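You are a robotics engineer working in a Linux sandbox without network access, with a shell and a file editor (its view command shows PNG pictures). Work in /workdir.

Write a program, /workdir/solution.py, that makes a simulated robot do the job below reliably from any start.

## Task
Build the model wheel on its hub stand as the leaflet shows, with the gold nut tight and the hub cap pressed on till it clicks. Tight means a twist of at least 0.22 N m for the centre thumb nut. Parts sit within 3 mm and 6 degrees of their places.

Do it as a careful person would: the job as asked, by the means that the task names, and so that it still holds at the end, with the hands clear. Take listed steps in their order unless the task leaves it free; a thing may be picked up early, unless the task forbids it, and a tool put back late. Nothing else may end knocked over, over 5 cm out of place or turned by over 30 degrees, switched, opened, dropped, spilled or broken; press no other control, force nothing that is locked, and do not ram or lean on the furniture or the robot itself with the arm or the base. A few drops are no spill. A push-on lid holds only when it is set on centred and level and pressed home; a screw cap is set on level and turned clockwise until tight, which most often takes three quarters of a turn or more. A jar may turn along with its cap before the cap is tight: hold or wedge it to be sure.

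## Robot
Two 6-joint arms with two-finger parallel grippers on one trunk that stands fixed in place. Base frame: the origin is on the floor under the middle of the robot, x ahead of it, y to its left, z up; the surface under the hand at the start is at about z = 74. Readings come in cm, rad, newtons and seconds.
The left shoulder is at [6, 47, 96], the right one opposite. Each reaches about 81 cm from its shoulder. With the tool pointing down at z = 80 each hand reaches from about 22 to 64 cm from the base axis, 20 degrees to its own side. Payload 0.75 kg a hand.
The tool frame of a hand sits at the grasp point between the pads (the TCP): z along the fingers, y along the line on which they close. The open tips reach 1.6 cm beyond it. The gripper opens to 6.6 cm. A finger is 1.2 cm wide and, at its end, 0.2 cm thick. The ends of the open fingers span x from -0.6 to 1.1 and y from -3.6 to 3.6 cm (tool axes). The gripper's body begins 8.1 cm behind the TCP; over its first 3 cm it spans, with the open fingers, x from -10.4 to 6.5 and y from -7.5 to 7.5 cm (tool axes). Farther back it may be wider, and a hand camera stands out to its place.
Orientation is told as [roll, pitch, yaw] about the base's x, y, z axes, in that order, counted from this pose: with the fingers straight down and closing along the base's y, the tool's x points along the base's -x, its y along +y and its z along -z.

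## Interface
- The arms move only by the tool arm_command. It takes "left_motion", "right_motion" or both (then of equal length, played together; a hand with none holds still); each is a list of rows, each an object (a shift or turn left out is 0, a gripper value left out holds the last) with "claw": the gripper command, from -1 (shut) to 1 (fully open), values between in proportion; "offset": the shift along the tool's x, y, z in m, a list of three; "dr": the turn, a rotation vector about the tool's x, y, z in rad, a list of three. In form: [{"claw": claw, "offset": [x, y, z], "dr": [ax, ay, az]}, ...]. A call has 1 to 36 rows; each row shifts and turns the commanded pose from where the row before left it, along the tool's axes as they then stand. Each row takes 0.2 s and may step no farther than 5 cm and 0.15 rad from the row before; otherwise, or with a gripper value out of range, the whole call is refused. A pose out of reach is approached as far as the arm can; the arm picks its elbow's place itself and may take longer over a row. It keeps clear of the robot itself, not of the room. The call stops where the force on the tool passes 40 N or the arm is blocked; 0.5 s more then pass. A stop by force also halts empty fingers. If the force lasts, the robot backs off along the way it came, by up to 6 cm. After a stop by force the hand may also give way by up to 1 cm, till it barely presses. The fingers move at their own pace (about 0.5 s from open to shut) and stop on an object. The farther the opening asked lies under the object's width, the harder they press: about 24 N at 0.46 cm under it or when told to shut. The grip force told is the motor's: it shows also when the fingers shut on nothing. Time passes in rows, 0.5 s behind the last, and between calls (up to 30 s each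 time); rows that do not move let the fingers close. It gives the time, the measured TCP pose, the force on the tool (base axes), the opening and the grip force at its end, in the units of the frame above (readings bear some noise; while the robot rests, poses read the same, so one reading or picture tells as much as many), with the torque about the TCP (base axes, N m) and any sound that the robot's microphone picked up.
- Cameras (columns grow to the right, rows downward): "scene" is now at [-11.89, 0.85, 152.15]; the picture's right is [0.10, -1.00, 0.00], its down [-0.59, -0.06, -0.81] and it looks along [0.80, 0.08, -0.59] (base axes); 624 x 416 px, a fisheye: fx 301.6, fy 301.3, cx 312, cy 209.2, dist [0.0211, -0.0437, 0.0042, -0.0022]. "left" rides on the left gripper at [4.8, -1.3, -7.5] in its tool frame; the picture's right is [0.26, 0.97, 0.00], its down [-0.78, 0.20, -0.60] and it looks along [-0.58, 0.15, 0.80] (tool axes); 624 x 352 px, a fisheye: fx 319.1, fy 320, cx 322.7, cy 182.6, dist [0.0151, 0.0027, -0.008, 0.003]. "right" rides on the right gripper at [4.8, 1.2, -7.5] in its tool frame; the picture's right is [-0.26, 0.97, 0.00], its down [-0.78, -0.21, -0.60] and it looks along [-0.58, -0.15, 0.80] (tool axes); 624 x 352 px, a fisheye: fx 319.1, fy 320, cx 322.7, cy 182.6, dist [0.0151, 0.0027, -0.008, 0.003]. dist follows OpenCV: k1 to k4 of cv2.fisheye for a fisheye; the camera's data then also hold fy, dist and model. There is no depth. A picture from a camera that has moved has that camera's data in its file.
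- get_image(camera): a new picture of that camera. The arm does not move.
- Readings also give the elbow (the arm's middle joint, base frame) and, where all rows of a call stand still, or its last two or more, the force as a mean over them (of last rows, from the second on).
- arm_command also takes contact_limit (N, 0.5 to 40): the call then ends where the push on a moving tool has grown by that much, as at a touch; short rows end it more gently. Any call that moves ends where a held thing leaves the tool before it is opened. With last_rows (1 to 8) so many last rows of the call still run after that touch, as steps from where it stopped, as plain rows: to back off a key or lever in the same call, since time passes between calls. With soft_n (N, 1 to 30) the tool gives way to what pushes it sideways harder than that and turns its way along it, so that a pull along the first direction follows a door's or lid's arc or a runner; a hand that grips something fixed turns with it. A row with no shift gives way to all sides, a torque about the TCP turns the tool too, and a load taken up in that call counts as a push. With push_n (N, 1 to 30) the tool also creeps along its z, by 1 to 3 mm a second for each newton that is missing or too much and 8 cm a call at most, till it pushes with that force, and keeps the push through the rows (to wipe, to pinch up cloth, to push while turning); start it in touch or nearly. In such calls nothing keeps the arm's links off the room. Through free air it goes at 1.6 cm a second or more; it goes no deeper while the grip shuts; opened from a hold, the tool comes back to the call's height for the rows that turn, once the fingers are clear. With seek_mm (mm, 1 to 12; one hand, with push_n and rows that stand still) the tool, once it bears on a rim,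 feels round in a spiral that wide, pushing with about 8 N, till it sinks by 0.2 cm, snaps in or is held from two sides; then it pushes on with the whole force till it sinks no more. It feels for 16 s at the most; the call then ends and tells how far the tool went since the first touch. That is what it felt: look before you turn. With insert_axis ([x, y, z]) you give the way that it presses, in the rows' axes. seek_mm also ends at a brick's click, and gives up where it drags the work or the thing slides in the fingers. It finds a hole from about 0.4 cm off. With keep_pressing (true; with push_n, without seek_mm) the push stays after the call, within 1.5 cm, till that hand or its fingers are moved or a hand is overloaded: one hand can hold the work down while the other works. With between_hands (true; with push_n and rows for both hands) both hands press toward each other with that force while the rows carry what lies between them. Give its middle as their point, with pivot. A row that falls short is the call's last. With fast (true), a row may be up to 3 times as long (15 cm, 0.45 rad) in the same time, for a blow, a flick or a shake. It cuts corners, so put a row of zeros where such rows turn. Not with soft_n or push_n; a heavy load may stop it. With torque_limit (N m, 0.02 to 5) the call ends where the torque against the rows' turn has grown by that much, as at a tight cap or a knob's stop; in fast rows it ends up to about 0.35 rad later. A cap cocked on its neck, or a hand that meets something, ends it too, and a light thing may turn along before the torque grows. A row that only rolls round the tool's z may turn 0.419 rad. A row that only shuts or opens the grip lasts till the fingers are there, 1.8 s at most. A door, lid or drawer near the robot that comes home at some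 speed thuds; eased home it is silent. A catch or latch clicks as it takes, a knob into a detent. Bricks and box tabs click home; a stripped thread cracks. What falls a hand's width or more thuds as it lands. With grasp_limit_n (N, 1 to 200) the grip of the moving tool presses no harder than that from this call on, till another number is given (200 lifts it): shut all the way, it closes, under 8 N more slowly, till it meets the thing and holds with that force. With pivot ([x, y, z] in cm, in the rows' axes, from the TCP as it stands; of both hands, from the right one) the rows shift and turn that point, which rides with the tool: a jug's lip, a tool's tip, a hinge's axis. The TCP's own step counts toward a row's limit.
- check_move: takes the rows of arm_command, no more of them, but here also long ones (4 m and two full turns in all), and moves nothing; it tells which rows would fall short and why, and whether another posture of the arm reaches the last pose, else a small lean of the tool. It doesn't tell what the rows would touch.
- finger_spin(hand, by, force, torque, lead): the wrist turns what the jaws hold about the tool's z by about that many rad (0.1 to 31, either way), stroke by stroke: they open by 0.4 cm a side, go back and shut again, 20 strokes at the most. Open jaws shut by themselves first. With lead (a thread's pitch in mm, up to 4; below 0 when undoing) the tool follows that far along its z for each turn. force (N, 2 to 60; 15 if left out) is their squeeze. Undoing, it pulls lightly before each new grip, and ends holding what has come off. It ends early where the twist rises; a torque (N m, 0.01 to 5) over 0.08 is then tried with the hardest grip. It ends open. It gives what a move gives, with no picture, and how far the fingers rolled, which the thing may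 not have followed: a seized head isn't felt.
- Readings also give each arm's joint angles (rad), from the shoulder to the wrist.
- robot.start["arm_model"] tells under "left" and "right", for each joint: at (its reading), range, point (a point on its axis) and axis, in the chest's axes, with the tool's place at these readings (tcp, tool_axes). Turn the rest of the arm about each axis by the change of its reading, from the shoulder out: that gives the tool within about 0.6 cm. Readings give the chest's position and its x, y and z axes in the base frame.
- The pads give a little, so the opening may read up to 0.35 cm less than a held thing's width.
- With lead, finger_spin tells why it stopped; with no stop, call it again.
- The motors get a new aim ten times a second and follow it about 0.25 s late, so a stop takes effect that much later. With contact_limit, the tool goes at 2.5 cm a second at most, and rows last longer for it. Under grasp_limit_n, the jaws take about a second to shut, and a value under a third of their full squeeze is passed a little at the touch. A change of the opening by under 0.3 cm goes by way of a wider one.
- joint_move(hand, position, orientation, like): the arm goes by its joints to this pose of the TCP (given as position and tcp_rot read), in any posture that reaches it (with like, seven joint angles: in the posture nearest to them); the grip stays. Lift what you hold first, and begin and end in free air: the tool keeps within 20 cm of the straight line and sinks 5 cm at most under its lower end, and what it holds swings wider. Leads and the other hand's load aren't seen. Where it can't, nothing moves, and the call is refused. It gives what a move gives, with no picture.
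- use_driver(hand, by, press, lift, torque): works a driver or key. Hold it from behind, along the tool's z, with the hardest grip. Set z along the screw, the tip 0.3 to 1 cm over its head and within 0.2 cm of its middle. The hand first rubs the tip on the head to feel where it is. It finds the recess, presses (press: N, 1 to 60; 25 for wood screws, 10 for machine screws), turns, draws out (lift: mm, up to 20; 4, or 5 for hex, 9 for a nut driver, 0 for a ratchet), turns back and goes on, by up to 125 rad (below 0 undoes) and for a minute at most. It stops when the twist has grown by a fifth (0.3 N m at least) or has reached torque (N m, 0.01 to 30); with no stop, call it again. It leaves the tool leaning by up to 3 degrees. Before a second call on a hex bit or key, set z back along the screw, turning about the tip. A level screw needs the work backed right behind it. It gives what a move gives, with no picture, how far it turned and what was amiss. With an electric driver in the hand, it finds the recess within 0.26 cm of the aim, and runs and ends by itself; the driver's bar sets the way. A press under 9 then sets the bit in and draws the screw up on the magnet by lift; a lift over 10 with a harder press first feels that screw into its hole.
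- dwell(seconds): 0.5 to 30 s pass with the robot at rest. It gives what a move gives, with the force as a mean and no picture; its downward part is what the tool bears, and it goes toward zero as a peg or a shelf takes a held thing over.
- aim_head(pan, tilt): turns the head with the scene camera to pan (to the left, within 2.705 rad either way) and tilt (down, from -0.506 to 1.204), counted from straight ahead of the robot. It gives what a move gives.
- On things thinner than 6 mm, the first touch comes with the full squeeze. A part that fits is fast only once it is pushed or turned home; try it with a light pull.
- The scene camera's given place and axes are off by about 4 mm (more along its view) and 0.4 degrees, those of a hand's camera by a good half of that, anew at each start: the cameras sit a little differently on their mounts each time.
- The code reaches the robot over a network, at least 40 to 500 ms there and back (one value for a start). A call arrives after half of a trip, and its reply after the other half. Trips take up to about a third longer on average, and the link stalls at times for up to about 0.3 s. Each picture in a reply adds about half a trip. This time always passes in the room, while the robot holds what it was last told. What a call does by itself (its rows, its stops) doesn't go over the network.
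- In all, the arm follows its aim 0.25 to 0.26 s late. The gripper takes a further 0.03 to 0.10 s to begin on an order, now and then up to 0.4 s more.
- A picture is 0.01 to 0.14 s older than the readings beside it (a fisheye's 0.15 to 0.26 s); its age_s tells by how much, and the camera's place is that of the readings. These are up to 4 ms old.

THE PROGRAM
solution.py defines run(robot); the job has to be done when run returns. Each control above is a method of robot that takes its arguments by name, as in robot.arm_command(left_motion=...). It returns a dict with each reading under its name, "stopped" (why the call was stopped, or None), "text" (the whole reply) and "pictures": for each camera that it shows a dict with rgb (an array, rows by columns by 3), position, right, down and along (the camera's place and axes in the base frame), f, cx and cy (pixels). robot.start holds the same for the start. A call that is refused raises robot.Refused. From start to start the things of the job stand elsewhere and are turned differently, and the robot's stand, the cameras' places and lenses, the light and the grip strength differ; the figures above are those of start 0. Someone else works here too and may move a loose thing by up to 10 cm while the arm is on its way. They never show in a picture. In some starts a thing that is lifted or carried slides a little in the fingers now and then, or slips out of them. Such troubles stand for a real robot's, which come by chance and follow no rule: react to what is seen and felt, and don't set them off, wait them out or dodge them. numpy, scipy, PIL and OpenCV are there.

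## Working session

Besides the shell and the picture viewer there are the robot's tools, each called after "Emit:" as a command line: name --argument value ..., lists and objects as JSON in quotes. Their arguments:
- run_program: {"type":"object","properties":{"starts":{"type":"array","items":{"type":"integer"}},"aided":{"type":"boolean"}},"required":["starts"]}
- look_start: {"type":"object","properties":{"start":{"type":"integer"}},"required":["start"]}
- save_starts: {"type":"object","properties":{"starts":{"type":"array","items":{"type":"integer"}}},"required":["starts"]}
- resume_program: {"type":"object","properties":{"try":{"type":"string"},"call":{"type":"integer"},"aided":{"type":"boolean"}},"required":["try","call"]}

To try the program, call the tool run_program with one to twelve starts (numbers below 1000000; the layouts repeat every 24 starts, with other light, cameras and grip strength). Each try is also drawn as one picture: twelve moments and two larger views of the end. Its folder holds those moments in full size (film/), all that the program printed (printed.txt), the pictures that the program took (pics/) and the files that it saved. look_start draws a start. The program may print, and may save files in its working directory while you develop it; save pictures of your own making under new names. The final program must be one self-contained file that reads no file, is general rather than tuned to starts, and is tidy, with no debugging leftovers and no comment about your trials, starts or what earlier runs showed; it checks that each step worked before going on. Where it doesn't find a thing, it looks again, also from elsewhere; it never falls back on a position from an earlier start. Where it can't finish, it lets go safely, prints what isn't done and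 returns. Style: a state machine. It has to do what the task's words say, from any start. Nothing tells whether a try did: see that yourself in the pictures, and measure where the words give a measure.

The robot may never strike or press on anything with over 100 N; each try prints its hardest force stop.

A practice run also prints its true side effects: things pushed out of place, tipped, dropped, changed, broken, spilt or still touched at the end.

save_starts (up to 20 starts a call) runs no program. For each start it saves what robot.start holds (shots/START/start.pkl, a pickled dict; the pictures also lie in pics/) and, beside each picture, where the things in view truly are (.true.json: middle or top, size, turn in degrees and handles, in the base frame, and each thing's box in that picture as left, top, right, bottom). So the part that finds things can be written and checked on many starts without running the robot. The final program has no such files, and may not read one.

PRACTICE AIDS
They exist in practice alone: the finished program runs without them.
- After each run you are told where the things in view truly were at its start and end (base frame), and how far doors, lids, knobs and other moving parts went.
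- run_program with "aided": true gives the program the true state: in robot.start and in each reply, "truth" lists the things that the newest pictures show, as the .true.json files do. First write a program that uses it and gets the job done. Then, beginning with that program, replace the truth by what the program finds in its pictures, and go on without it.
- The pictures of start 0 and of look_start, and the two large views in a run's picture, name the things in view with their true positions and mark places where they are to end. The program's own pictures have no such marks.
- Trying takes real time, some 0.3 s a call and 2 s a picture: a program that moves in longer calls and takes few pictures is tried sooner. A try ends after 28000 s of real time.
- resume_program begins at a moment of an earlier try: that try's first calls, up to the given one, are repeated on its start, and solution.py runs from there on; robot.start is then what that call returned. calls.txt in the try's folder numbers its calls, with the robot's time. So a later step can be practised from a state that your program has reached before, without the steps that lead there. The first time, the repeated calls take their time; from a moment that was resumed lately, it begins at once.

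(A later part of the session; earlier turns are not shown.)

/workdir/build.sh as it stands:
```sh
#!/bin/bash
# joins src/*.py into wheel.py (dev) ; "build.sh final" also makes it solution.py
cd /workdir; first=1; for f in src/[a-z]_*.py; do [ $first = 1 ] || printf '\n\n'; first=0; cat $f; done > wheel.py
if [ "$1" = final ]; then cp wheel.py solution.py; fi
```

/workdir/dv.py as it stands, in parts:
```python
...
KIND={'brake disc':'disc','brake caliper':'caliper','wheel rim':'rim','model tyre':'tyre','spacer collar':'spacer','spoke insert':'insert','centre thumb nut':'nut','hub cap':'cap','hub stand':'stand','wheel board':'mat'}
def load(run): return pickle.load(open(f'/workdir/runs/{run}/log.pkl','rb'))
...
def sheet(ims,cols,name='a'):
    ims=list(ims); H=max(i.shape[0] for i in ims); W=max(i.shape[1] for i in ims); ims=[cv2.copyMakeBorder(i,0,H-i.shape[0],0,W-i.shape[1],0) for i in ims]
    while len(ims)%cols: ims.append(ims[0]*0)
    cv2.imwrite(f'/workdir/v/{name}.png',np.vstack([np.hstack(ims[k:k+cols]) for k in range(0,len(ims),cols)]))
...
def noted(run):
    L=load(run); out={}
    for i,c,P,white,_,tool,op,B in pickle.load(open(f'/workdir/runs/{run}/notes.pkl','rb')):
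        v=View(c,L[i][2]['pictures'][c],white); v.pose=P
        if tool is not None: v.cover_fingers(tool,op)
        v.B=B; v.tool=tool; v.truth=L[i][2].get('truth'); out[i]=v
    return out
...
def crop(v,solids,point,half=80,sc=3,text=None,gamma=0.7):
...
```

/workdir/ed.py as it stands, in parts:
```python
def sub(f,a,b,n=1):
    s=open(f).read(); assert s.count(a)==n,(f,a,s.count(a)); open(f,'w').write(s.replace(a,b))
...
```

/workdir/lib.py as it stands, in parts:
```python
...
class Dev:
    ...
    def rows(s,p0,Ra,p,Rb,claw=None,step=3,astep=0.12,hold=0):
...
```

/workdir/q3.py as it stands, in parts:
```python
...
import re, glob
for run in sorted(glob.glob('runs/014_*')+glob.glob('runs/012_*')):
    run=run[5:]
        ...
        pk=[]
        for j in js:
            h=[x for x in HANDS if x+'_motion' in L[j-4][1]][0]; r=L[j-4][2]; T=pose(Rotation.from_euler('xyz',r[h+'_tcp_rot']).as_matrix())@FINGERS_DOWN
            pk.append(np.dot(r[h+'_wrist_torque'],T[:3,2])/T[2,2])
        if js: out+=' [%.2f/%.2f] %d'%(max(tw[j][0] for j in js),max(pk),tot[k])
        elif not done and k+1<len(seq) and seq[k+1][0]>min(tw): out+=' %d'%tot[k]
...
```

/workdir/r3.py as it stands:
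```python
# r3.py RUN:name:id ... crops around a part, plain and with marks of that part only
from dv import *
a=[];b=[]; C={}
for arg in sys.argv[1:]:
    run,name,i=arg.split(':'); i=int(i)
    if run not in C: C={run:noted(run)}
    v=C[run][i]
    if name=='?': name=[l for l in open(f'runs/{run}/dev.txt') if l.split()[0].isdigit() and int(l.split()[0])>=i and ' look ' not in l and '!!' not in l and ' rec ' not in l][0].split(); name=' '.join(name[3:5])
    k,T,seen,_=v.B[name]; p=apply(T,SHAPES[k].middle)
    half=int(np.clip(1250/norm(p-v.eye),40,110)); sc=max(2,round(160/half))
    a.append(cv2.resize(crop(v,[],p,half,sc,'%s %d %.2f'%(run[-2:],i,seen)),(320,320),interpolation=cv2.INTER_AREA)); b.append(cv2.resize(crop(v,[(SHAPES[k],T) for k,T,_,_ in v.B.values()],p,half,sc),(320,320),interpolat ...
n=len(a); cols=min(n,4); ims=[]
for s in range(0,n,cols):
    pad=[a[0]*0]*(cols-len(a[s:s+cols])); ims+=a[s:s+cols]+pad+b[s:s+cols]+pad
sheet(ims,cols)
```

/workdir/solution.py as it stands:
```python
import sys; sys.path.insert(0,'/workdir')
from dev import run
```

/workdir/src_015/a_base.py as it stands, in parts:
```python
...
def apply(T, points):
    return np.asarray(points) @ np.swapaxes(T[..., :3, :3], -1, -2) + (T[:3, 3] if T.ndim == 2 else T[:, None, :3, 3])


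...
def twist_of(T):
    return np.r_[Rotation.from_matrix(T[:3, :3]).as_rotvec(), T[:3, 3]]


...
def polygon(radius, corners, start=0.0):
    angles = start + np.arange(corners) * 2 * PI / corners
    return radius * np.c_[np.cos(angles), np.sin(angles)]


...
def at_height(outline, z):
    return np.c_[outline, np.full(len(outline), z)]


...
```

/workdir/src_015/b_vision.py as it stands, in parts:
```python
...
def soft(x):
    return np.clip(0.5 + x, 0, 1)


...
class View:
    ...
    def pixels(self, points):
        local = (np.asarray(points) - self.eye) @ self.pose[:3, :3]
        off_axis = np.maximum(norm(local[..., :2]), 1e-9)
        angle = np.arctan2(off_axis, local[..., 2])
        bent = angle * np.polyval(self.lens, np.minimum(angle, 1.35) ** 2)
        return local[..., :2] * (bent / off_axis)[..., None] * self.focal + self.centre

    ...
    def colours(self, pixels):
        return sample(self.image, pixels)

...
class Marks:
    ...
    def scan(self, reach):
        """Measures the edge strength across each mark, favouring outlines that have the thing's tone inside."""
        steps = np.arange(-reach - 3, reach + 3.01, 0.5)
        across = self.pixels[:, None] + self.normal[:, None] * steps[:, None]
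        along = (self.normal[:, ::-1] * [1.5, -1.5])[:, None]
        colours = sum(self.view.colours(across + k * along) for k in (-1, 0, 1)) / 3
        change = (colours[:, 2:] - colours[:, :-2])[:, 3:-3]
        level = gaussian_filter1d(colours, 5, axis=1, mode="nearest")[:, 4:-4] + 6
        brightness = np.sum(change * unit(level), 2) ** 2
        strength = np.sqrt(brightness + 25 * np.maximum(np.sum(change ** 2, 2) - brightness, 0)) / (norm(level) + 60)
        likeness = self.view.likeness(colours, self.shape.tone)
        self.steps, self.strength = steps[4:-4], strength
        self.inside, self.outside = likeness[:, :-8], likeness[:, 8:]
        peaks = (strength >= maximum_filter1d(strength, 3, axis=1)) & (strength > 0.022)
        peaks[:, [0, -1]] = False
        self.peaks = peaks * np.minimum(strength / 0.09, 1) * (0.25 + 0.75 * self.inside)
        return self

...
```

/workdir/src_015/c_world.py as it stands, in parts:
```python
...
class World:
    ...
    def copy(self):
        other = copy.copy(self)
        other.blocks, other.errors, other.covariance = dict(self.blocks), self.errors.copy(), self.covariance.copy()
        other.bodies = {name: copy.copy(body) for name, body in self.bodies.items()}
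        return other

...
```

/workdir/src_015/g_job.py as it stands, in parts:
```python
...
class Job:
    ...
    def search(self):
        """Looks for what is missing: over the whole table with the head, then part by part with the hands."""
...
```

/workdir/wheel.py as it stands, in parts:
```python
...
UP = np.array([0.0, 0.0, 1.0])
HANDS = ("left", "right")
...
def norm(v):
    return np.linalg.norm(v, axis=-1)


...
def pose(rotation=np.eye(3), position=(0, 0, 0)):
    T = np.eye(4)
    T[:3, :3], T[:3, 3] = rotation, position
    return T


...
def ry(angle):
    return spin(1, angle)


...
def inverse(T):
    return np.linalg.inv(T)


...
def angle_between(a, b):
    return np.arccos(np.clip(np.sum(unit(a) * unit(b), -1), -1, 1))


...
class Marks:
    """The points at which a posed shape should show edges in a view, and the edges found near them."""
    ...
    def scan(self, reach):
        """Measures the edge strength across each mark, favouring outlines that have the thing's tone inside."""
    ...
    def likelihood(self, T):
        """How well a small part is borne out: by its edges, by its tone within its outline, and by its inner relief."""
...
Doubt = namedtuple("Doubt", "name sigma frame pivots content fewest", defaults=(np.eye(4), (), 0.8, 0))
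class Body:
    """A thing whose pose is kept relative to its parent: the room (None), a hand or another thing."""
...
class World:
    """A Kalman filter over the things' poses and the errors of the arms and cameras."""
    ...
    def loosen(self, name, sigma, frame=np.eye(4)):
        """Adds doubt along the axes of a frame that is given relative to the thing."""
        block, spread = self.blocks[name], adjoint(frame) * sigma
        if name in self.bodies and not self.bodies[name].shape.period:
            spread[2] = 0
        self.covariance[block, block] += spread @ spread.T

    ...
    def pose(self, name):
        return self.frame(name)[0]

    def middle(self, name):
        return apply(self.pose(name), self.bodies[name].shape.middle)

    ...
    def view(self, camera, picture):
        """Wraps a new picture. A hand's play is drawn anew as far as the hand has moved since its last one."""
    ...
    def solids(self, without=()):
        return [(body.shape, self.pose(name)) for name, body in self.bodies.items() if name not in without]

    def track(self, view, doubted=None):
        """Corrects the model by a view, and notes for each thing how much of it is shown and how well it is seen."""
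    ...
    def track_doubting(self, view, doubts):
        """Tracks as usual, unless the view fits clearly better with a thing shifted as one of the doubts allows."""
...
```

```bash
cd /workdir; cat > r4.py <<'E'
from dv import *
L=load(sys.argv[1])
for i in range(int(sys.argv[2]),int(sys.argv[3])+1):
    n,k,r=L[i][:3]; h=([x for x in HANDS if x+'_motion' in k] or ['left'])[0]
    print(i,n,{a:(b if 'motion' not in a else len(b)) for a,b in k.items()},r.get(h+'_joint angles',r.get(h+' joints')),r.get(h+'_position'),r.get(h+'_force'),r.get(h+'_width'),r.get('stopped'),r.get('heard'))
E
python r4.py 015_start71 324 334; python - <<'E'
import pickle
s=pickle.load(open('/workdir/shots/0/start.pkl','rb')); print([j['range'] for j in s['arm_model']['left']['joints']] if 'joints' in s['arm_model']['left'] else s['arm_model']['left'])
E
sed -i "s/glob.glob('runs\/014_\*')+glob.glob('runs\/012_\*')/glob.glob('runs\/'+sys.argv[1]+'_*')/; s/for j in js:$/for j in []:/; s/out+=' \[%.2f\/%.2f\] %d'%(max(tw\[j\]\[0\] for j in js),max(pk),tot\[k\])/out+=' [%.2f] %d'%(max(tw[j][0] for j in js),tot[k])/" q3.py; python q3.py 015
```

```text
324 arm_command {'left_motion': 6} [0.937, 0.918, 0.0, 0.859, -0.065, 1.271, 0.428] [41.75, 0.45, 83.52] [-5.4, 6.9, 1.1] 4.68 None None
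325 arm_command {'left_motion': 1} [0.937, 0.918, 0.0, 0.857, -0.068, 1.272, 0.431] [41.8, 0.46, 83.52] [-8.7, 12.9, 2.4] 3.3 None None
326 arm_command {'left_motion': 4} [0.935, 0.915, 0.0, 0.867, -0.061, 1.262, 0.398] [41.8, 0.45, 83.51] [2.6, -3.6, 8.4] 3.3 None None
327 arm_command {'left_motion': 4} [0.934, 0.915, 0.0, 0.867, -0.058, 1.262, 0.351] [41.79, 0.43, 83.51] [-0.7, 2.3, 5.4] 3.3 None None
328 arm_command {'left_motion': 4} [0.932, 0.915, 0.0, 0.867, -0.051, 1.26, 0.298] [41.79, 0.42, 83.5] [-0.8, 2.0, 5.6] 3.3 None None
329 arm_command {'left_motion': 4} [0.929, 0.911, 0.0, 0.874, -0.042, 1.253, 0.241] [41.79, 0.4, 83.49] [-2.3, 2.8, 6.5] 3.3 None None
330 arm_command {'left_motion': 4} [0.927, 0.909, 0.0, 0.874, -0.037, 1.251, 0.192] [41.78, 0.38, 83.49] [2.5, -5.2, 5.2] 3.3 None None
331 arm_command {'left_motion': 4} [0.925, 0.909, 0.0, 0.874, -0.028, 1.25, 0.138] [41.78, 0.37, 83.48] [2.2, -2.7, 5.9] 3.3 None None
332 arm_command {'left_motion': 1} [0.925, 0.909, 0.0, 0.874, -0.03, 1.253, 0.138] [41.78, 0.39, 83.49] [-5.3, 7.6, -0.5] 4.71 None None
333 arm_command {'left_motion': 7} [0.927, 0.873, 0.0, 0.84, -0.03, 1.333, 0.138] [41.52, 0.6, 86.67] [2.6, -3.5, -4.2] 4.71 None None
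334 arm_command {'left_motion': 4} [0.927, 0.866, 0.0, 0.88, -0.026, 1.286, 0.141] [41.46, 0.54, 85.81] [7.5, -11.3, -0.6] 4.71 None None
{'at': [0.7573, 0.32934, 0.0, 1.44042, 0.00122, 1.38666, 0.75067], 'range': [[-3.05433, 3.05433], [-1.81514, 1.22173], [0.0, 0.0], [0.03491, 3.10669], [-3.05433, 3.05433], [-1.8326, 2.19911], [-3.05433, 3.05433]], 'point': [[6.0, 47.0, -4.8], [6.0, 47.0, 0.0], [6.0, 47.0, 0.0], [17.15, 36.46, 26.46], [31.39, 22.99, 22.51], [38.52, 16.26, 20.53], [38.39, 16.36, 10.05]], 'axis': [[0.0, 0.0, -1.0], [0.687, 0.7267, 0.0], [0.0, 0.0, 0.0], [0.687, 0.7267, 0.0], [-0.7123, 0.6734, 0.1978], [0.6868, 0.7268, -0.0011], [0.0117, -0.0095, 0.9999]], 'slides': [False, False, False, False, False, False, False], 'tcp': [38.29, 16.45, 0.56], 'tool_axes': [[-0.9999, 0.0057, 0.0109], [0.0058, 0.9999, 0.0094], [-0.0109, 0.0095, -0.9999]]}
015_start60 83.0  2166 [0.50] 2177
015_start61 83.0  2172 [0.47] 2178
015_start62 83.0  2207 [0.46] 2216
015_start63 83.0  2163 [0.48] 2174
015_start64 83.0  2169 [0.46] 2176
015_start65 83.0  2166 [0.49] 2178
015_start67 83.0  2174 [0.50] 2176
015_start68 83.0  2177 [0.50] 2178
015_start69 83.0  2174 [0.46] 2195
015_start71 83.0  2161 [0.45] 2175 [0.45] 2177
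015_start78 83.0  2173 [0.39] 2177
015_start83 83.0  2164 [0.46] 2178
```

```bash
cd /workdir; python r3.py "015_start61:cap 12:494" "015_start61:cap 12:500" "015_start61:cap 12:506" "015_start61:cap 12:512" "015_start83:nut 6:239" "015_start83:nut 6:245" "015_start83:nut 6:248" "015_start83:nut 6:250"
```

```text
(no output)
```

View /workdir/v/a.png

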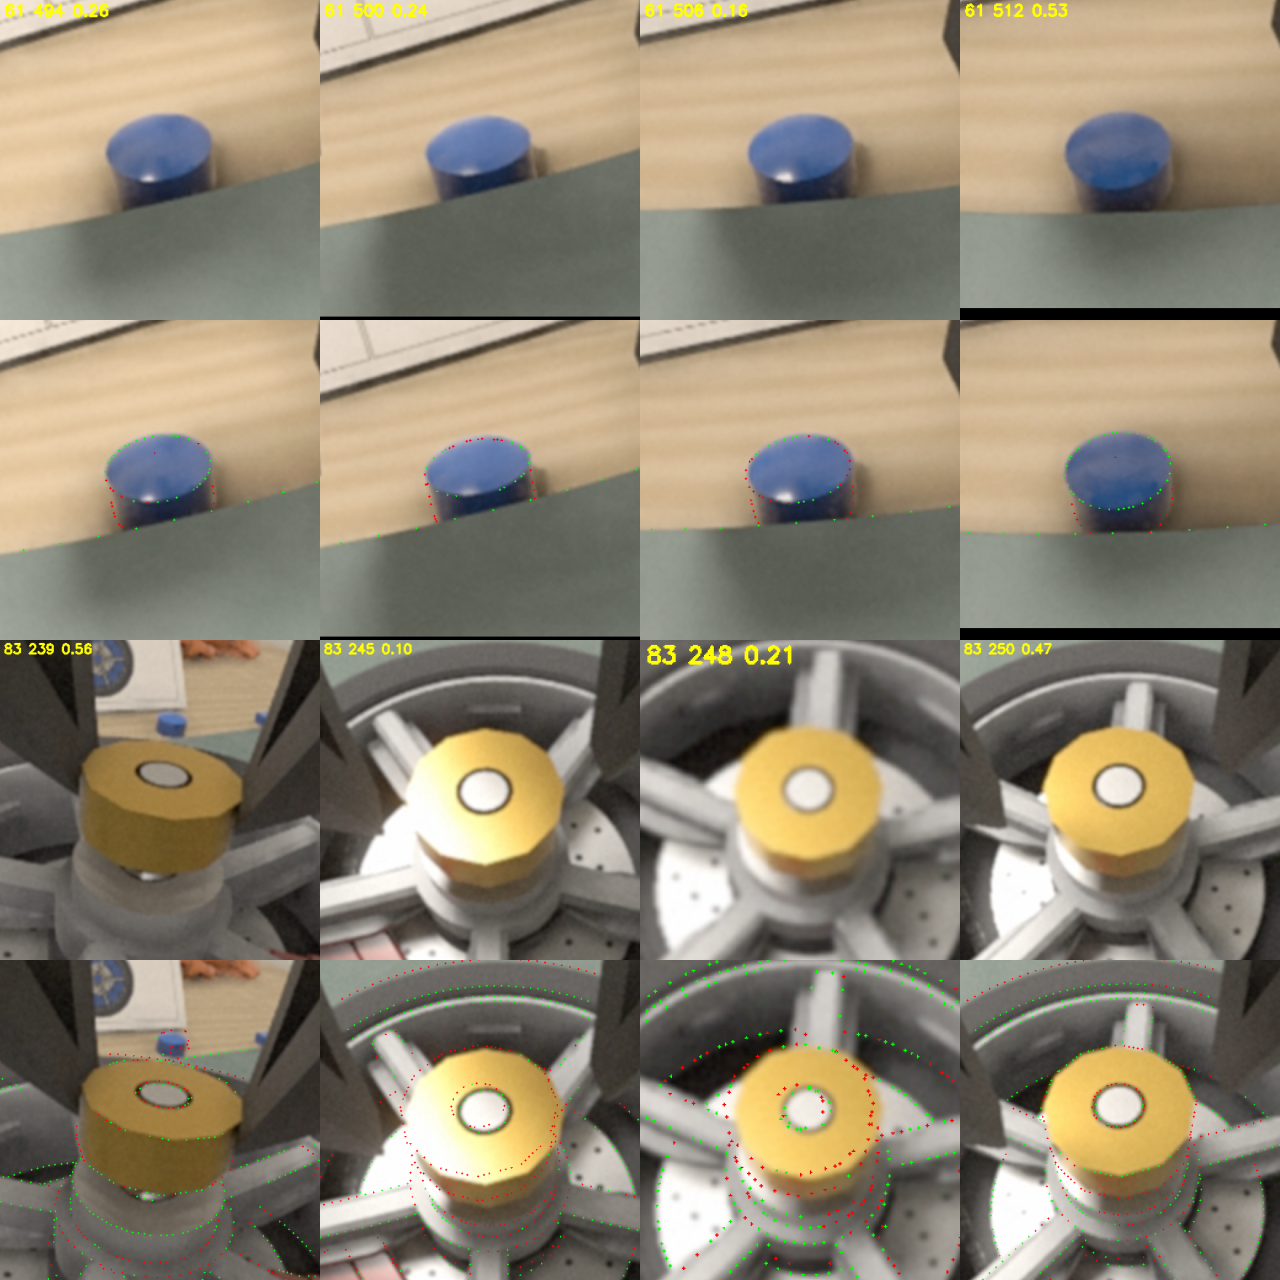

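```bash
cd /workdir; cat replay.py; echo ------; cat w10.py; echo -----; cat devlog.py; echo ----; cat b5.py | head -50; cat ed.py
```

```text
# replays a logged run with the code that made it, and keeps the model before every look / recognition
import sys,os,importlib
from dv import *
import wheel
def pack(w):
    d=copy.copy(w.copy().__dict__); d['bodies']={n:{k:v for k,v in b.__dict__.items() if k!='shape'} for n,b in w.bodies.items()}
    return copy.deepcopy(d)
class Rep:
    class Refused(Exception): pass
    def __init__(s,L): s.L=L; s.i=0; s.start=L[0][2]
    def __getattr__(s,n):
        def call(**kw):
            s.i+=1
            if s.i>=len(s.L) or s.L[s.i][0]!=n: raise SystemExit
            return s.L[s.i][2]
        return call
if __name__=='__main__':
    run=sys.argv[1]; L=load(run); rb=Rep(L); out=[]
    class J(Job):
        def advance(s,st): s.st=st.__name__; return super().advance(st)
        def look(s,doubt=None,frame=np.eye(4)):
            r=L[rb.i+1][2]; out.append(dict(what='look',run=run,i=rb.i+1,state=s.st,world=pack(s.world),name=s.name,doubt=doubt,frame=frame,hand=s.arm.hand,picture=r['pictures'][s.arm.hand],truth=r.get('truth'),built=list(s.built)))
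            return super().look(doubt,frame)
    rec=wheel.recognise
    def recognise(w,views,name):
        out.append(dict(what='rec',run=run,i=rb.i,world=pack(w),name=name,views=[copy.copy(v.__dict__) for v in views],truth=L[rb.i][2].get('truth'))); return rec(w,views,name)
    wheel.recognise=recognise; wheel.print=lambda *a:None
    try: J(rb).run()
    except SystemExit: pass
    print(run,rb.i,len(L),len(out)); os.makedirs('bench',exist_ok=True); pickle.dump(out,open(f'bench/{run}.pkl','wb'))
------
from dv import *
run=sys.argv[1]; V=noted(run); ims=[]; raw=[]
for a in sys.argv[2:]:
    i,n=a.split(':'); v=V[int(i)]; k,T,_,_=v.B[n]; p=apply(T,SHAPES[k].middle); half=int(np.clip(v.focal[0]*5/norm(p-v.eye),40,120)); sc=max(1,round(160/half))
    r=lambda im:cv2.resize(im,(320,320),interpolation=cv2.INTER_AREA)
    ims.append(r(crop(v,[(SHAPES[k],T)],p,half,sc+1,i))); raw.append(r(crop(v,[],p,half,sc+1,i)))
sheet(raw+ims,len(ims))
-----
import pickle, numpy as np
class Logged:
    """wraps the robot, keeps every call"""
    def __init__(s,robot):
        s.rb=robot; s.start=robot.start; s.Refused=robot.Refused; s.log=[('start',{},robot.start)]; s.truth={}; s.t=0; s.notes=[]
    def __getattr__(s,name):
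        def call(**kw):
            r=getattr(s.rb,name)(**kw); s.log.append((name,kw,r)); s.t=r.get('time_s',s.t); return r
        return call
    def save(s): pickle.dump(s.log,open('log.pkl','wb')); pickle.dump(s.notes,open('notes.pkl','wb'))
----
from bench import *
ims=[];raw=[]
want={}
for a in sys.argv[1:]: s,i=a.split(':'); want.setdefault('010_start'+s,[]).append(int(i))
for run,ids in want.items():
  for r in records(run,'look'):
    if r['i'] in ids:
        w,v=relook(r); n=r['name']; sh=w.bodies[n].shape; p=w.middle(n)
        half=int(np.clip(v.focal[0]*(sh.radius+0.3)/norm(p-v.eye),20,130)); S=[(sh,w.pose(n))]+w.solids([n,'mat']); sc=max(2,round(230/half))
        f=lambda im:cv2.resize(im,(460,460),interpolation=cv2.INTER_AREA)
        ims.append(f(crop(v,S,p,half,sc,'%d %.2f'%(r['i'],w.bodies[n].seen)))); raw.append(f(crop(v,[],p,half,sc)))
        print([(t['size'],t['centre'],t['tilt']) for t in r['truth'] if KIND.get(t['name'])==w.bodies[n].kind and norm(t['centre']-p)<2])
sheet(raw+ims,len(ims))
def sub(f,a,b,n=1):
    s=open(f).read(); assert s.count(a)==n,(f,a,s.count(a)); open(f,'w').write(s.replace(a,b))
def between(f,a,b,new):
    s=open(f).read(); i=s.index(a); j=s.index(b,i); open(f,'w').write(s[:i]+new+s[j:])
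A,B,C,D,E,F,G=['src/'+n+'.py' for n in('a_base','b_vision','c_world','d_plan','e_arm','f_find','g_job')]
```

```bash
cd /workdir; python - <<'E'
from dv import *
for run,i,name in (('015_start60',383,'insert 10'),('015_start62',507,'insert 12'),('015_start63',467,None),('015_start64',411,None),('015_start83',245,'nut 6'),('015_start62',505,'insert 12')):
    v=noted(run)[i]
    print(run,i,'white',v.white,'max',np.percentile(v.image.reshape(-1,3),[90,99,99.9],axis=0).round().tolist())
    for n,(k,T,_,_) in v.B.items():
        if n==name or name is None and k=='insert' and T[2,3]>79:
            pts=np.array([[0.5,y,0.82] for y in np.linspace(-2.6,2.6,9)]) if k=='insert' else at_height(polygon(1.3,8),1.27)
            print('  ',n,v.colours(v.pixels(apply(T,pts))).round().astype(int).tolist())
E
```

```text
015_start60 383 white [124.8  139.7  127.74] max [[177.0, 164.0, 135.0], [240.0, 242.0, 243.0], [244.0, 246.0, 246.0]]
   insert 10 [[229, 233, 240], [71, 71, 71], [55, 56, 58], [27, 28, 30], [214, 215, 213], [48, 48, 45], [47, 47, 43], [27, 50, 89], [41, 60, 100]]
015_start62 507 white [134.62 144.34 128.12] max [[234.0, 203.0, 168.0], [254.0, 254.0, 254.0], [255.0, 255.0, 255.0]]
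   insert 12 [[254, 254, 255], [252, 253, 253], [254, 255, 255], [239, 238, 243], [62, 71, 104], [251, 250, 255], [214, 219, 244], [190, 200, 240], [171, 184, 232]]
015_start63 467 white [111.48 126.86 114.36] max [[192.0, 172.0, 145.0], [255.0, 255.0, 254.0], [255.0, 255.0, 255.0]]
   insert 7 [[47, 46, 40], [50, 49, 44], [56, 56, 53], [63, 64, 63], [99, 106, 120], [255, 255, 255], [255, 255, 255], [255, 255, 255], [255, 255, 255]]
   insert 8 [[87, 118, 182], [88, 121, 187], [86, 117, 181], [75, 96, 146], [15, 31, 68], [69, 94, 149], [79, 111, 176], [78, 112, 179], [77, 112, 184]]
   insert 9 [[58, 72, 100], [48, 48, 44], [47, 47, 44], [32, 32, 29], [21, 20, 17], [19, 18, 15], [33, 33, 30], [42, 41, 37], [40, 40, 36]]
   insert 10 [[76, 110, 178], [77, 112, 183], [76, 110, 179], [47, 66, 116], [23, 46, 93], [62, 87, 143], [73, 105, 171], [74, 111, 181], [75, 108, 178]]
   insert 12 [[255, 255, 255], [255, 255, 255], [247, 251, 254], [107, 114, 128], [19, 32, 62], [160, 179, 225], [132, 154, 202], [119, 144, 198], [108, 135, 191]]
015_start64 411 white [149.94 159.17 142.37] max [[244.0, 210.0, 169.0], [255.0, 253.0, 248.0], [255.0, 255.0, 255.0]]
   insert 7 [[254, 255, 255], [255, 255, 255], [254, 254, 254], [250, 252, 255], [189, 206, 248], [172, 180, 218], [168, 185, 240], [142, 168, 235], [117, 150, 225]]
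015_start83 245 white [116.17 125.71 112.59] max [[194.0, 166.0, 129.0], [254.0, 254.0, 246.0], [255.0, 255.0, 255.0]]
   nut 6 [[191, 143, 53], [250, 194, 77], [253, 253, 174], [253, 254, 246], [254, 254, 244], [255, 246, 135], [221, 167, 65], [173, 126, 46]]
015_start62 505 white [122.45 130.88 116.11] max [[218.0, 195.0, 181.0], [234.0, 226.0, 211.0], [237.0, 229.0, 231.0]]
   insert 12 [[71, 105, 171], [64, 104, 179], [64, 105, 181], [63, 103, 177], [48, 90, 161], [61, 87, 147], [76, 111, 182], [82, 118, 190], [90, 123, 192]]
```

```bash
cd /workdir; cat > replay2.py <<'E'
# replay2.py RUN : replays a logged run with the code that made it, keeps the model before every look
import os,sys,importlib,pickle,copy,time
os.environ.setdefault('OPENBLAS_NUM_THREADS','1')
import numpy as np, cv2
cv2.setNumThreads(1)
run=sys.argv[1]; W=importlib.import_module('wheel'+run[:3])
def pack(w):
    d=copy.copy(w.copy().__dict__); d['bodies']={n:{k:v for k,v in b.__dict__.items() if k!='shape'} for n,b in w.bodies.items()}
    return copy.deepcopy(d)
class Rep:
    class Refused(Exception): pass
    def __init__(s,L): s.L=L; s.i=0; s.start=L[0][2]
    def __getattr__(s,n):
        def call(**kw):
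            s.i+=1
            if s.i>=len(s.L) or s.L[s.i][0]!=n: raise SystemExit
            return s.L[s.i][2]
        return call
L=pickle.load(open(f'runs/{run}/log.pkl','rb')); rb=Rep(L); out=[]
class J(W.Job):
    def advance(s,st): s.st=st.__name__; return super().advance(st)
    def look(s,*a):
        out.append(dict(run=run,i=rb.i+1,state=s.st,world=pack(s.world),name=s.name,args=a,hand=s.arm.hand,built=list(s.built),plan=s.plan._asdict()))
        return super().look(*a)
W.print=lambda *a:None
t=time.time()
try: J(rb).run()
except SystemExit: pass
print(run,rb.i,len(L),len(out),'%.0f s'%(time.time()-t),flush=True); os.makedirs('bench2',exist_ok=True); pickle.dump(out,open(f'bench2/{run}.pkl','wb'))
E
df -h . | tail -1; (ls runs | grep '^015_'; ls runs | grep '^014_') | nohup xargs -P 2 -n 1 python replay2.py > replay2.txt 2>&1 &
sleep 240; cat replay2.txt
```

```text
/dev/vda        252G   13G   70G  15% /
015_start61 536 537 124 71 s
015_start60 564 565 129 72 s
015_start63 494 495 106 60 s
015_start62 557 558 124 72 s
015_start64 561 562 118 63 s
015_start65 499 500 107 66 s
```

```bash
cd /workdir; cat > r5.py <<'E'
# held looks whose believed tilt differs from the true one (next look's truth is used too, as truth lags)
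import re,glob
for f in sorted(glob.glob('runs/01[4-9]_*/dev.txt')):
    L=[l.rstrip() for l in open(f) if not l.startswith('   #')]
    for i,l in enumerate(L):
        m=re.search(r'^(\d+) \d+ +look (\w+).* seen (\S+) shown (\d+) tilt (\d+)/(\d+)',l)
        if not m: continue
        st=[x for x in L[i:i+8] if ' look ' not in x and '!!' not in x and ' rec ' not in x and ' new ' not in x][:1]
        st=st[0].split()[2] if st else ''
        if st in('carry','fit') and (abs(int(m[5])-int(m[6]))>6 or int(m[6])>9 or float(m[3])<0.42): print(f.split('/')[1],st,*m.groups())
E
python r5.py; sleep 420; cat replay2.txt | wc -l
```

```text
014_start48 carry 75 spacer 0.82 54 11 13
014_start48 carry 497 insert 0.73 150 23 22
014_start51 fit 184 spacer 0.52 125 16 16
014_start51 fit 411 insert 0.67 93 0 10
014_start51 fit 509 cap 0.35 77 0 1
014_start52 fit 172 spacer 0.62 107 43 43
014_start52 carry 175 spacer 0.51 127 31 31
014_start53 fit 158 spacer 0.33 128 0 0
014_start53 fit 506 cap 0.56 71 12 1
014_start54 fit 29 disc 0.44 183 14 15
014_start55 fit 511 insert 0.88 66 8 1
014_start55 fit 516 insert 0.78 72 0 9
014_start55 carry 520 insert 0.90 69 0 8
014_start57 carry 118 cap 0.71 92 90 90
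014_start58 fit 168 spacer 0.40 119 0 0
014_start58 fit 392 insert 0.51 119 2 9
014_start58 fit 399 insert 0.43 86 16 13
015_start60 carry 383 insert 0.63 105 46 1
015_start60 fit 385 insert 0.65 106 0 45
015_start60 fit 390 insert 0.66 105 1 46
015_start60 fit 393 insert 0.68 105 1 45
015_start60 fit 399 insert 0.64 102 0 46
015_start60 fit 402 insert 0.65 104 1 45
015_start60 fit 410 insert 0.61 95 3 47
015_start60 fit 539 cap 0.34 79 0 0
015_start61 fit 172 spacer 0.65 92 39 39
015_start61 carry 175 spacer 0.67 61 16 23
015_start62 fit 28 disc 0.78 160 12 12
015_start63 carry 47 caliper 0.53 172 8 15
015_start63 fit 49 caliper 0.69 163 6 13
015_start64 fit 145 spacer 0.41 118 0 0
015_start67 carry 88 nut 0.85 62 15 14
015_start67 fit 177 spacer 0.37 116 0 1
015_start68 fit 526 insert 0.66 82 9 1
015_start68 fit 586 cap 0.49 71 14 0
015_start69 fit 30 disc 0.72 150 9 10
015_start69 carry 75 caliper 0.62 131 31 0
015_start69 carry 78 caliper 0.64 127 1 31
015_start69 fit 229 nut 0.66 125 14 14
015_start83 fit 27 disc 0.62 178 11 11
015_start83 fit 36 disc 0.58 173 10 11
015_start83 fit 46 disc 0.74 145 20 20
015_start83 carry 49 disc 0.82 169 21 22
015_start83 carry 90 caliper 0.64 119 16 1
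015_start83 carry 93 caliper 0.65 121 11 15
015_start83 carry 547 insert 0.68 116 38 38
20
```

```bash
cd /workdir; cat > bench2.py <<'E'
from dv import *
import wheel, glob
cv2.setNumThreads(1)
RUNS=sorted(os.path.basename(f)[:-4] for f in glob.glob('/workdir/bench2/*.pkl'))
def unpack(d):
    d=copy.deepcopy(d); w=World.__new__(World); w.__dict__.update(d); w.bodies={}
    for n,b in d['bodies'].items():
        x=w.bodies[n]=Body(b['kind'],b['local'],b['parent'],b['block']); x.__dict__.update(b)
    return w
def records(run,test=lambda r:True):
    L=load(run)
    for r in pickle.load(open(f'/workdir/bench2/{run}.pkl','rb')):
        if r['i']<len(L) and test(r):
            r['picture']=L[r['i']][2]['pictures'][r['hand']]; r['truth']=L[r['i']][2].get('truth') or []; yield r
def kind(r): return r['world']['bodies'].get(r['name'],{}).get('kind')
def relook(r,args=None):
    w=unpack(r['world']); v=w.view(r['hand'],r['picture']); a=r['args'] if args is None else args
    doubts=[wheel.STAND_SLID] if r['built'] else []
    w.track_doubting(v,doubts if not a or a[0] is None else doubts+[Doubt(r['name'],*a)]); return w,v
def true_of(r,w):
    n=r['name']; c=[t for t in r['truth'] if KIND.get(t['name'])==w.bodies[n].kind]
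    return min(c,key=lambda t:norm(np.array(t['centre'])-w.middle(n))) if c else None
def tilt(w,n): return np.degrees(angle_between(w.pose(n)[:3,2],UP))
E
cat > s1.py <<'E'
from bench2 import *
# agreement of each pivot hypothesis in chosen held looks
for a in sys.argv[1:]:
    run,ids=a.split(':'); ids=[int(x) for x in ids.split(',')]
    for r in records(run,lambda r:r['i'] in ids):
        w0=unpack(r['world']); v=w0.view(r['hand'],r['picture']); n=r['name']; sg,fr,pv=r['args']; out=[]
        for share,p in [(0,0),(0.35,0),(1,0)]+[(0.5,p) for p in pv]:
            w=w0.copy(); b=w.bodies[n]; b.local=b.local@fr@ry(p)@inverse(fr); w.loosen(n,share*sg,fr); w.track(v,n); b=w.bodies[n]
            T=w.pose(n); m=Marks(v,b.shape,T,w.solids([n,'mat'])).scan(3)
            out.append('%.0f:%.2f/%.2f/%d'%(tilt(w,n),b.seen,m.likelihood(T),b.shown))
        print(run,r['i'],kind(r),'true',true_of(r,w)['tilt'],' '.join(out))
E
python s1.py 015_start60:383,385,390 015_start69:75,78 015_start83:90,93,547 014_start55:511,516,520 014_start51:411 014_start48:497 015_start63:47 015_start68:526,586 014_start53:506
```

```text
015_start60 383 insert true 1 2:0.48/0.51/140 2:0.47/0.55/138 2:0.46/0.54/138 13:0.21/0.15/150 15:0.49/0.46/114 25:0.17/0.19/165 22:0.52/0.54/95 37:0.05/-0.14/166 33:0.52/0.33/95 51:0.07/-0.17/165 46:0.63/0.47/105
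015_start60 385 insert true 45 0:0.65/0.54/106 4:0.60/0.51/112 5:0.62/0.51/114 5:0.61/0.50/112 8:0.59/0.47/113 23:0.72/0.56/96 8:0.44/0.34/113 44:0.86/1.03/141 38:0.07/0.02/77 44:0.86/1.04/141 52:0.08/-0.07/46
015_start60 390 insert true 46 1:0.66/0.59/105 1:0.64/0.56/106 1:0.63/0.54/106 10:0.62/0.54/110 1:0.63/0.56/104 30:0.68/0.68/112 1:0.55/0.39/110 45:0.88/1.11/141 37:0.06/0.01/74 45:0.86/1.10/143 51:0.10/-0.06/44
015_start69 75 caliper true 0 1:0.48/0.57/124 2:0.50/0.61/122 3:0.52/0.63/125 2:0.51/0.38/120 2:0.54/0.80/121 2:0.45/0.46/120 19:0.52/0.54/119 37:0.50/0.52/52 31:0.62/0.62/131 49:0.46/0.47/64 59:0.43/0.41/104
015_start69 78 caliper true 31 1:0.64/0.60/127 2:0.63/0.61/126 2:0.63/0.62/128 1:0.61/0.61/124 2:0.62/0.40/127 22:0.44/0.39/125 26:0.45/0.51/90 23:0.45/0.46/126 38:0.41/0.50/113 70:0.46/0.07/68 52:0.03/0.01/111
015_start83 90 caliper true 1 1:0.47/0.61/121 1:0.55/0.67/119 1:0.57/0.73/122 7:0.56/0.70/120 1:0.57/0.65/120 16:0.64/0.67/119 29:0.48/0.57/134 37:0.60/0.45/52 32:0.64/0.64/128 54:0.61/0.46/83 52:0.09/0.23/94
015_start83 93 caliper true 15 0:0.54/0.59/118 11:0.65/0.84/121 11:0.62/0.84/121 16:0.69/0.57/86 11:0.68/0.85/121 26:0.61/0.45/52 16:0.74/0.92/123 37:0.58/0.44/83 19:0.56/0.49/120 53:0.70/0.63/86 69:0.55/0.49/86
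015_start83 547 insert true 38 38:0.68/0.80/116 38:0.68/0.80/116 38:0.67/0.79/120 38:0.60/0.70/121 38:0.68/0.79/119 38:0.60/0.63/121 38:0.61/0.76/132 35:0.40/0.41/97 39:0.18/0.10/138 37:0.46/0.50/108 37:0.42/0.40/128
014_start55 511 insert true 1 1:0.76/0.81/68 1:0.79/0.84/71 8:0.88/0.90/66 10:0.78/0.81/71 9:0.86/0.90/65 11:0.70/0.64/75 13:0.77/0.77/76 27:0.63/0.92/118 38:0.02/0.11/54 52:0.06/-0.10/143 52:0.09/-0.01/21
014_start55 516 insert true 9 0:0.78/0.78/72 0:0.79/0.79/72 4:0.78/0.79/73 12:0.79/0.81/69 5:0.73/0.72/70 21:0.74/0.71/62 6:0.73/0.68/67 21:0.55/0.51/82 39:0.55/0.44/37 52:0.05/-0.13/133 52:0.22/0.08/32
014_start55 520 insert true 8 0:0.90/0.90/69 1:0.91/0.92/70 1:0.91/0.92/69 8:0.89/0.86/68 2:0.89/0.88/66 18:0.84/0.79/81 1:0.92/0.91/69 20:0.82/0.49/82 18:0.46/0.48/82 52:0.04/-0.18/142 52:0.12/0.03/32
014_start51 411 insert true 10 0:0.67/0.68/93 1:0.67/0.72/106 13:0.53/0.55/130 11:0.58/0.66/121 8:0.68/0.70/92 12:0.63/0.77/135 15:0.62/0.63/95 38:0.04/-0.15/151 24:0.49/0.29/97 52:0.03/-0.19/169 52:0.06/0.04/43
014_start48 497 insert true 22 1:0.49/0.41/153 3:0.58/0.53/159 23:0.73/0.98/150 4:0.58/0.51/160 22:0.79/1.05/158 13:0.49/0.44/158 33:0.71/0.77/124 39:0.10/-0.07/166 33:0.72/0.74/122 53:0.07/0.02/130 51:0.04/-0.02/74
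015_start63 47 caliper true 15 8:0.53/0.69/172 8:0.53/0.67/170 9:0.54/0.67/166 14:0.14/-0.03/165 14:0.18/0.24/148 26:0.03/-0.02/169 25:0.40/0.29/109 39:0.41/0.39/190 33:0.44/0.03/100 52:0.12/0.10/106 52:0.25/0.21/129
015_start68 526 insert true 1 0:0.25/0.50/49 1:0.45/0.60/86 1:0.45/0.52/86 2:0.50/0.48/96 9:0.66/0.57/82 18:0.49/0.86/79 19:0.76/0.72/62 38:0.15/-0.20/92 18:0.56/0.25/85 52:0.11/-0.06/128 52:0.09/-0.02/40
015_start68 586 cap true 0 0:0.28/0.27/78 0:0.28/0.27/78 0:0.15/0.27/71 14:0.02/0.07/72 14:0.49/0.52/71 26:0.13/0.14/75 24:0.46/0.38/48 38:0.15/0.10/70 38:0.09/0.13/47 52:0.23/0.13/59 59:0.42/0.30/71
014_start53 506 cap true 1 1:0.40/0.41/74 2:0.45/0.45/75 2:0.49/0.47/75 10:0.45/0.43/68 12:0.56/0.35/71 26:0.13/0.08/77 22:0.57/0.37/51 38:0.28/0.22/71 35:0.42/0.32/45 52:0.28/0.21/63 53:0.50/0.38/72
```

```bash
cd /workdir; cat > s2.py <<'E'
from bench2 import *
# s2.py run:id[:pivot] ... : raw and overlay at the prior (tracked with small doubt)
a=[];b=[]
for x in sys.argv[1:]:
    run,i,*p=x.split(':')
    for r in records(run,lambda r:r['i']==int(i)):
        w=unpack(r['world']); v=w.view(r['hand'],r['picture']); n=r['name']; B=w.bodies[n]
        if p: sg,fr,pv=r['args']; B.local=B.local@fr@ry(np.radians(float(p[0])))@inverse(fr); w.loosen(n,0.5*sg,fr)
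        w.track(v,n); P=w.middle(n); half=int(np.clip(v.focal[0]*(B.shape.radius+0.4)/norm(P-v.eye),30,130)); sc=max(2,round(200/half))
        f=lambda im:cv2.resize(im,(400,400),interpolation=cv2.INTER_AREA)
        a.append(f(crop(v,[],P,half,sc,'%s %s %.2f'%(run[-2:],i,B.seen)))); b.append(f(crop(v,[(B.shape,w.pose(n))]+w.solids([n,'mat']),P,half,sc)))
sheet(a+b,len(a))
E
python s2.py 015_start69:75:14 015_start83:90 015_start68:526 015_start68:586
```

```text
(no output)
```

View /workdir/v/a.png

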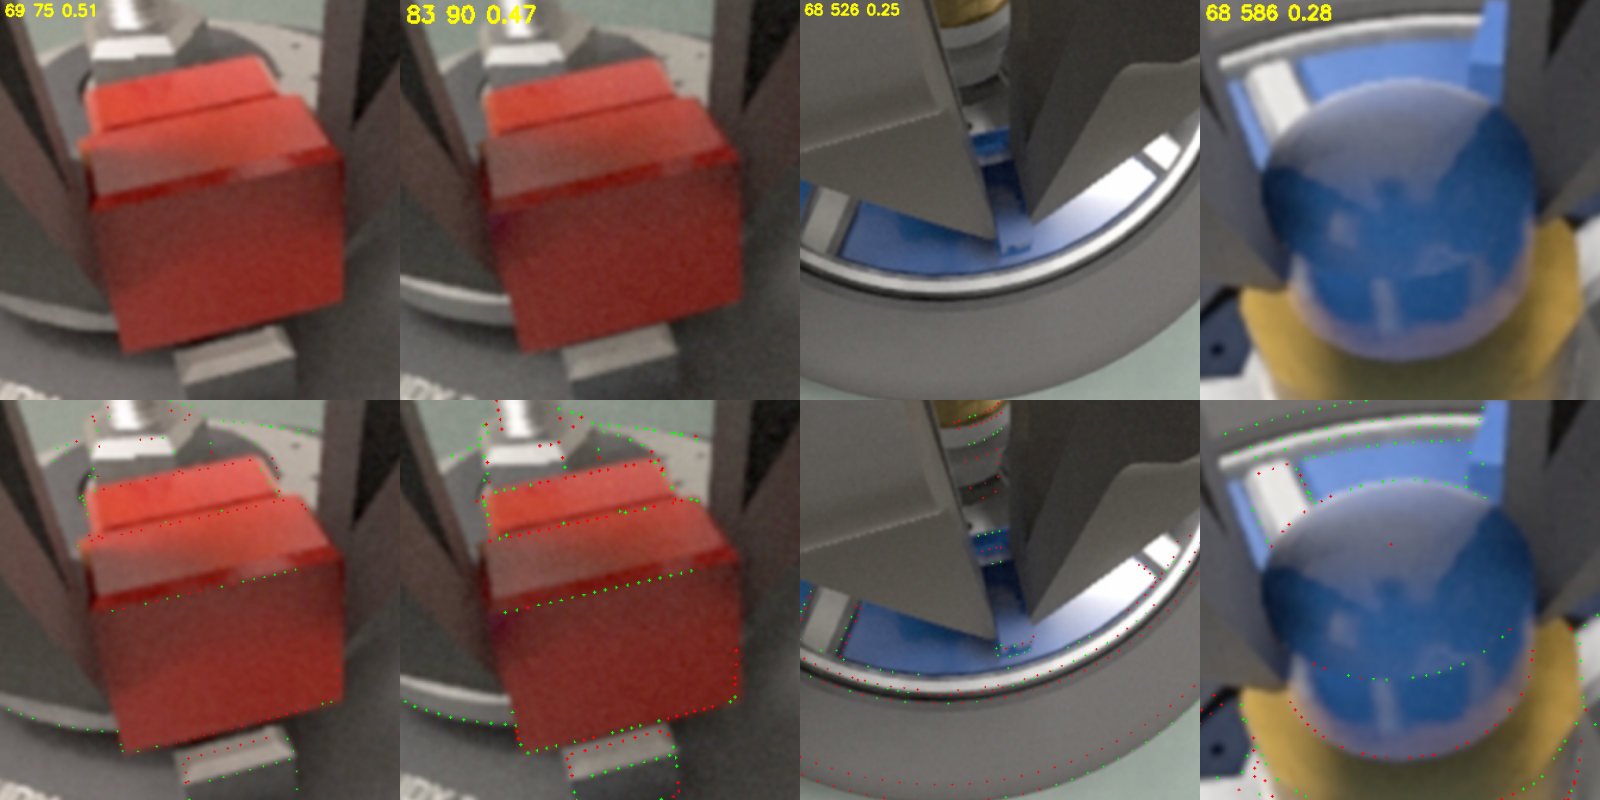

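```bash
cd /workdir; python - <<'E'
from ed import *
sub(B,"""        self.peaks = peaks * np.minimum(strength / 0.09, 1) * (0.25 + 0.75 * self.inside)
""","""        glare = soft((colours[:, :-8].max(2) - 228) / 20)
        self.peaks = peaks * np.minimum(strength / 0.09, 1) * (0.25 + 0.75 * np.maximum(self.inside, 0.8 * glare))
""")
E
./build.sh; cat > s3.py <<'E'
from bench2 import *
from multiprocessing import Pool
def one(run):
    out=[]
    for r in records(run,lambda r:r['state'] in('carry','fit') and kind(r) not in('rim','tyre')):
        w0=unpack(r['world']); v=w0.view(r['hand'],r['picture']); n=r['name']; sg,fr,pv=r['args']; rows=[]
        for share,p in [(0,0),(0.35,0),(1,0)]+[(0.5,p) for p in pv]:
            w=w0.copy(); b=w.bodies[n]; b.local=b.local@fr@ry(p)@inverse(fr); w.loosen(n,share*sg,fr); w.track(v,n); b=w.bodies[n]
            T=w.pose(n); m=Marks(v,b.shape,T,w.solids([n,'mat']))
            lk=m.scan(3).likelihood(T) if len(m) else 0
            rows.append((share,p,tilt(w,n),b.seen,lk,b.shown,twist_of(inverse(fr)@inverse(w0.bodies[n].local)@b.local@fr)))
            t=true_of(r,w)
            if len(rows)==1 and b.seen>0.72 and lk>0.75 and t and abs(t['tilt']-tilt(w,n))<4: break
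        out.append(dict(run=run,i=r['i'],kind=kind(r),true=t and t['tilt'],rows=rows,swing=twist_of(inverse(fr)@r['plan']['grasp']@w0.bodies[n].local@fr)))
    return out
with Pool(2) as p: R=sum(p.map(one,RUNS,1),[])
pickle.dump(R,open('s3.pkl','wb')); print(len(R))
E
time python s3.py
```

```text
824
real	6m40.007s
user	10m52.459s
sys	0m1.252s
```

```bash
cd /workdir; cat > s4.py <<'E'
import pickle,numpy as np,collections
R=[r for r in pickle.load(open('s3.pkl','rb')) if r['true'] is not None]
def decide(r,wl,margin,pm,gate,content=0.8):
    f=lambda x:x[3] if r['kind']=='disc' else (1-wl)*x[3]+wl*x[4]
    best=r['rows'][0]
    for x in r['rows'][1:]:
        if f(best)<(gate if x[1] else content) and f(x)>f(best)+margin+pm*abs(x[6][1]): best=x
    return best
def rate(*a,show=False):
    bad=collections.Counter(); 
    for r in R:
        b=decide(r,*a); e=abs(b[2]-r['true'])
        if e>5.5:
            moved=b is not r['rows'][0] and abs(r['rows'][0][2]-r['true'])<e-3
            bad[('false' if moved else 'missed')+('!' if e>12 else '')]+=1
            if show: print(r['run'],r['i'],r['kind'],'true',r['true'],'->%.0f'%b[2],'swing %.0f |'%np.degrees(r['swing'][1]),' '.join('%.0f:%.2f/%.2f'%x[2:5] for x in r['rows']))
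    return dict(sorted(bad.items()))
if __name__=='__main__':
  for a in [(0,.1,0,.5),(.5,.1,0,.5),(1,.1,0,.5),(.5,.1,0,.7),(1,.1,0,.7),(1,.1,.2,.7),(.5,.1,.2,.7),(.5,.07,.3,.7),(.7,.07,.3,.7),(1,.1,.3,.8),(.7,.1,.3,.75),(.7,.05,.4,.75),(.7,.1,.5,.75)]: print(a,rate(*a))
  rate(.7,.07,.3,.7,show=True)
E
python s4.py
```

```text
(0, 0.1, 0, 0.5) {'false': 2, 'false!': 3, 'missed': 6, 'missed!': 7}
(0.5, 0.1, 0, 0.5) {'false': 2, 'false!': 1, 'missed': 6, 'missed!': 7}
(1, 0.1, 0, 0.5) {'false': 3, 'false!': 1, 'missed': 6, 'missed!': 7}
(0.5, 0.1, 0, 0.7) {'false': 3, 'false!': 5, 'missed': 6, 'missed!': 1}
(1, 0.1, 0, 0.7) {'false': 4, 'false!': 5, 'missed': 6, 'missed!': 2}
(1, 0.1, 0.2, 0.7) {'false': 3, 'false!': 3, 'missed': 6, 'missed!': 1}
(0.5, 0.1, 0.2, 0.7) {'false': 2, 'false!': 1, 'missed': 6, 'missed!': 1}
(0.5, 0.07, 0.3, 0.7) {'false': 3, 'false!': 1, 'missed': 6, 'missed!': 3}
(0.7, 0.07, 0.3, 0.7) {'false': 3, 'false!': 1, 'missed': 6, 'missed!': 1}
(1, 0.1, 0.3, 0.8) {'false': 2, 'false!': 6, 'missed': 5, 'missed!': 1}
(0.7, 0.1, 0.3, 0.75) {'false': 2, 'false!': 3, 'missed': 6, 'missed!': 2}
(0.7, 0.05, 0.4, 0.75) {'false': 3, 'false!': 2, 'missed': 6, 'missed!': 3}
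(0.7, 0.1, 0.5, 0.75) {'false': 2, 'false!': 3, 'missed': 5, 'missed!': 8}
014_start51 411 insert true 10 ->1 swing -10 | 1:0.66/0.72 0:0.63/0.67 4:0.73/0.74 11:0.54/0.69 8:0.66/0.70 12:0.63/0.77 15:0.63/0.60 38:0.04/-0.15 24:0.50/0.30 52:0.03/-0.19 52:0.06/0.04
014_start55 516 insert true 9 ->0 swing -11 | 0:0.78/0.78 0:0.79/0.79 4:0.77/0.77 12:0.79/0.81 0:0.77/0.79 20:0.75/0.69 6:0.73/0.68 31:0.76/1.26 39:0.55/0.44 52:0.05/-0.13 52:0.22/0.08
014_start55 520 insert true 8 ->0 swing 0 | 0:0.90/0.90 1:0.91/0.92 1:0.91/0.92 8:0.89/0.86 2:0.89/0.88 18:0.84/0.79 1:0.92/0.91 20:0.82/0.49 18:0.46/0.48 52:0.04/-0.18 52:0.12/0.03
015_start61 175 spacer true 23 ->16 swing 0 | 25:0.17/-0.09 16:0.68/0.63 16:0.72/0.60 39:0.12/-0.09 21:0.64/0.54 51:0.04/-0.12 10:0.60/0.39 63:0.07/-0.08 16:0.77/0.15 77:0.03/-0.11 27:0.02/-0.15
015_start63 47 caliper true 15 ->8 swing 0 | 8:0.53/0.69 8:0.53/0.67 9:0.54/0.67 14:0.14/-0.03 14:0.18/0.24 26:0.03/-0.02 25:0.40/0.29 39:0.41/0.39 33:0.44/0.03 52:0.12/0.10 52:0.25/0.21
015_start63 49 caliper true 13 ->3 swing 6 | 1:0.58/0.76 3:0.66/0.88 6:0.69/0.89 3:0.67/0.82 6:0.69/0.86 26:0.22/0.08 16:0.63/0.70 38:0.15/-0.10 38:0.29/0.17 45:0.41/0.30 52:0.29/0.23
015_start64 406 insert true 2 ->8 swing -1 | 1:0.54/0.58 1:0.60/0.65 8:0.73/0.76 3:0.66/0.75 8:0.73/0.70 5:0.66/0.77 17:0.74/0.79 38:0.11/-0.07 22:0.69/0.76 52:0.01/-0.16 52:0.10/0.10
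015_start65 437 insert true 6 ->0 swing -2 | 0:0.80/0.83 1:0.81/0.85 1:0.81/0.85 1:0.80/0.83 2:0.81/0.81 7:0.76/0.73 7:0.78/0.83 38:0.10/-0.09 14:0.69/0.66 47:0.47/0.41 52:0.09/0.01
015_start68 586 cap true 0 ->14 swing 0 | 0:0.28/0.27 0:0.28/0.27 0:0.15/0.27 14:0.02/0.07 14:0.49/0.52 26:0.13/0.14 24:0.46/0.38 38:0.16/0.10 38:0.09/0.13 52:0.23/0.13 59:0.42/0.30
015_start69 78 caliper true 31 ->1 swing -0 | 1:0.64/0.60 2:0.63/0.61 2:0.63/0.62 1:0.61/0.61 2:0.62/0.39 22:0.44/0.39 26:0.45/0.51 23:0.45/0.45 38:0.41/0.50 70:0.46/0.07 52:0.03/0.01
015_start83 587 cap true 0 ->6 swing -0 | 0:0.56/0.59 1:0.56/0.59 2:0.58/0.69 8:0.47/0.44 6:0.69/0.68 26:0.21/0.11 26:0.21/0.20 35:0.40/0.26 38:0.17/0.12 52:0.24/0.24 52:0.26/0.20
```

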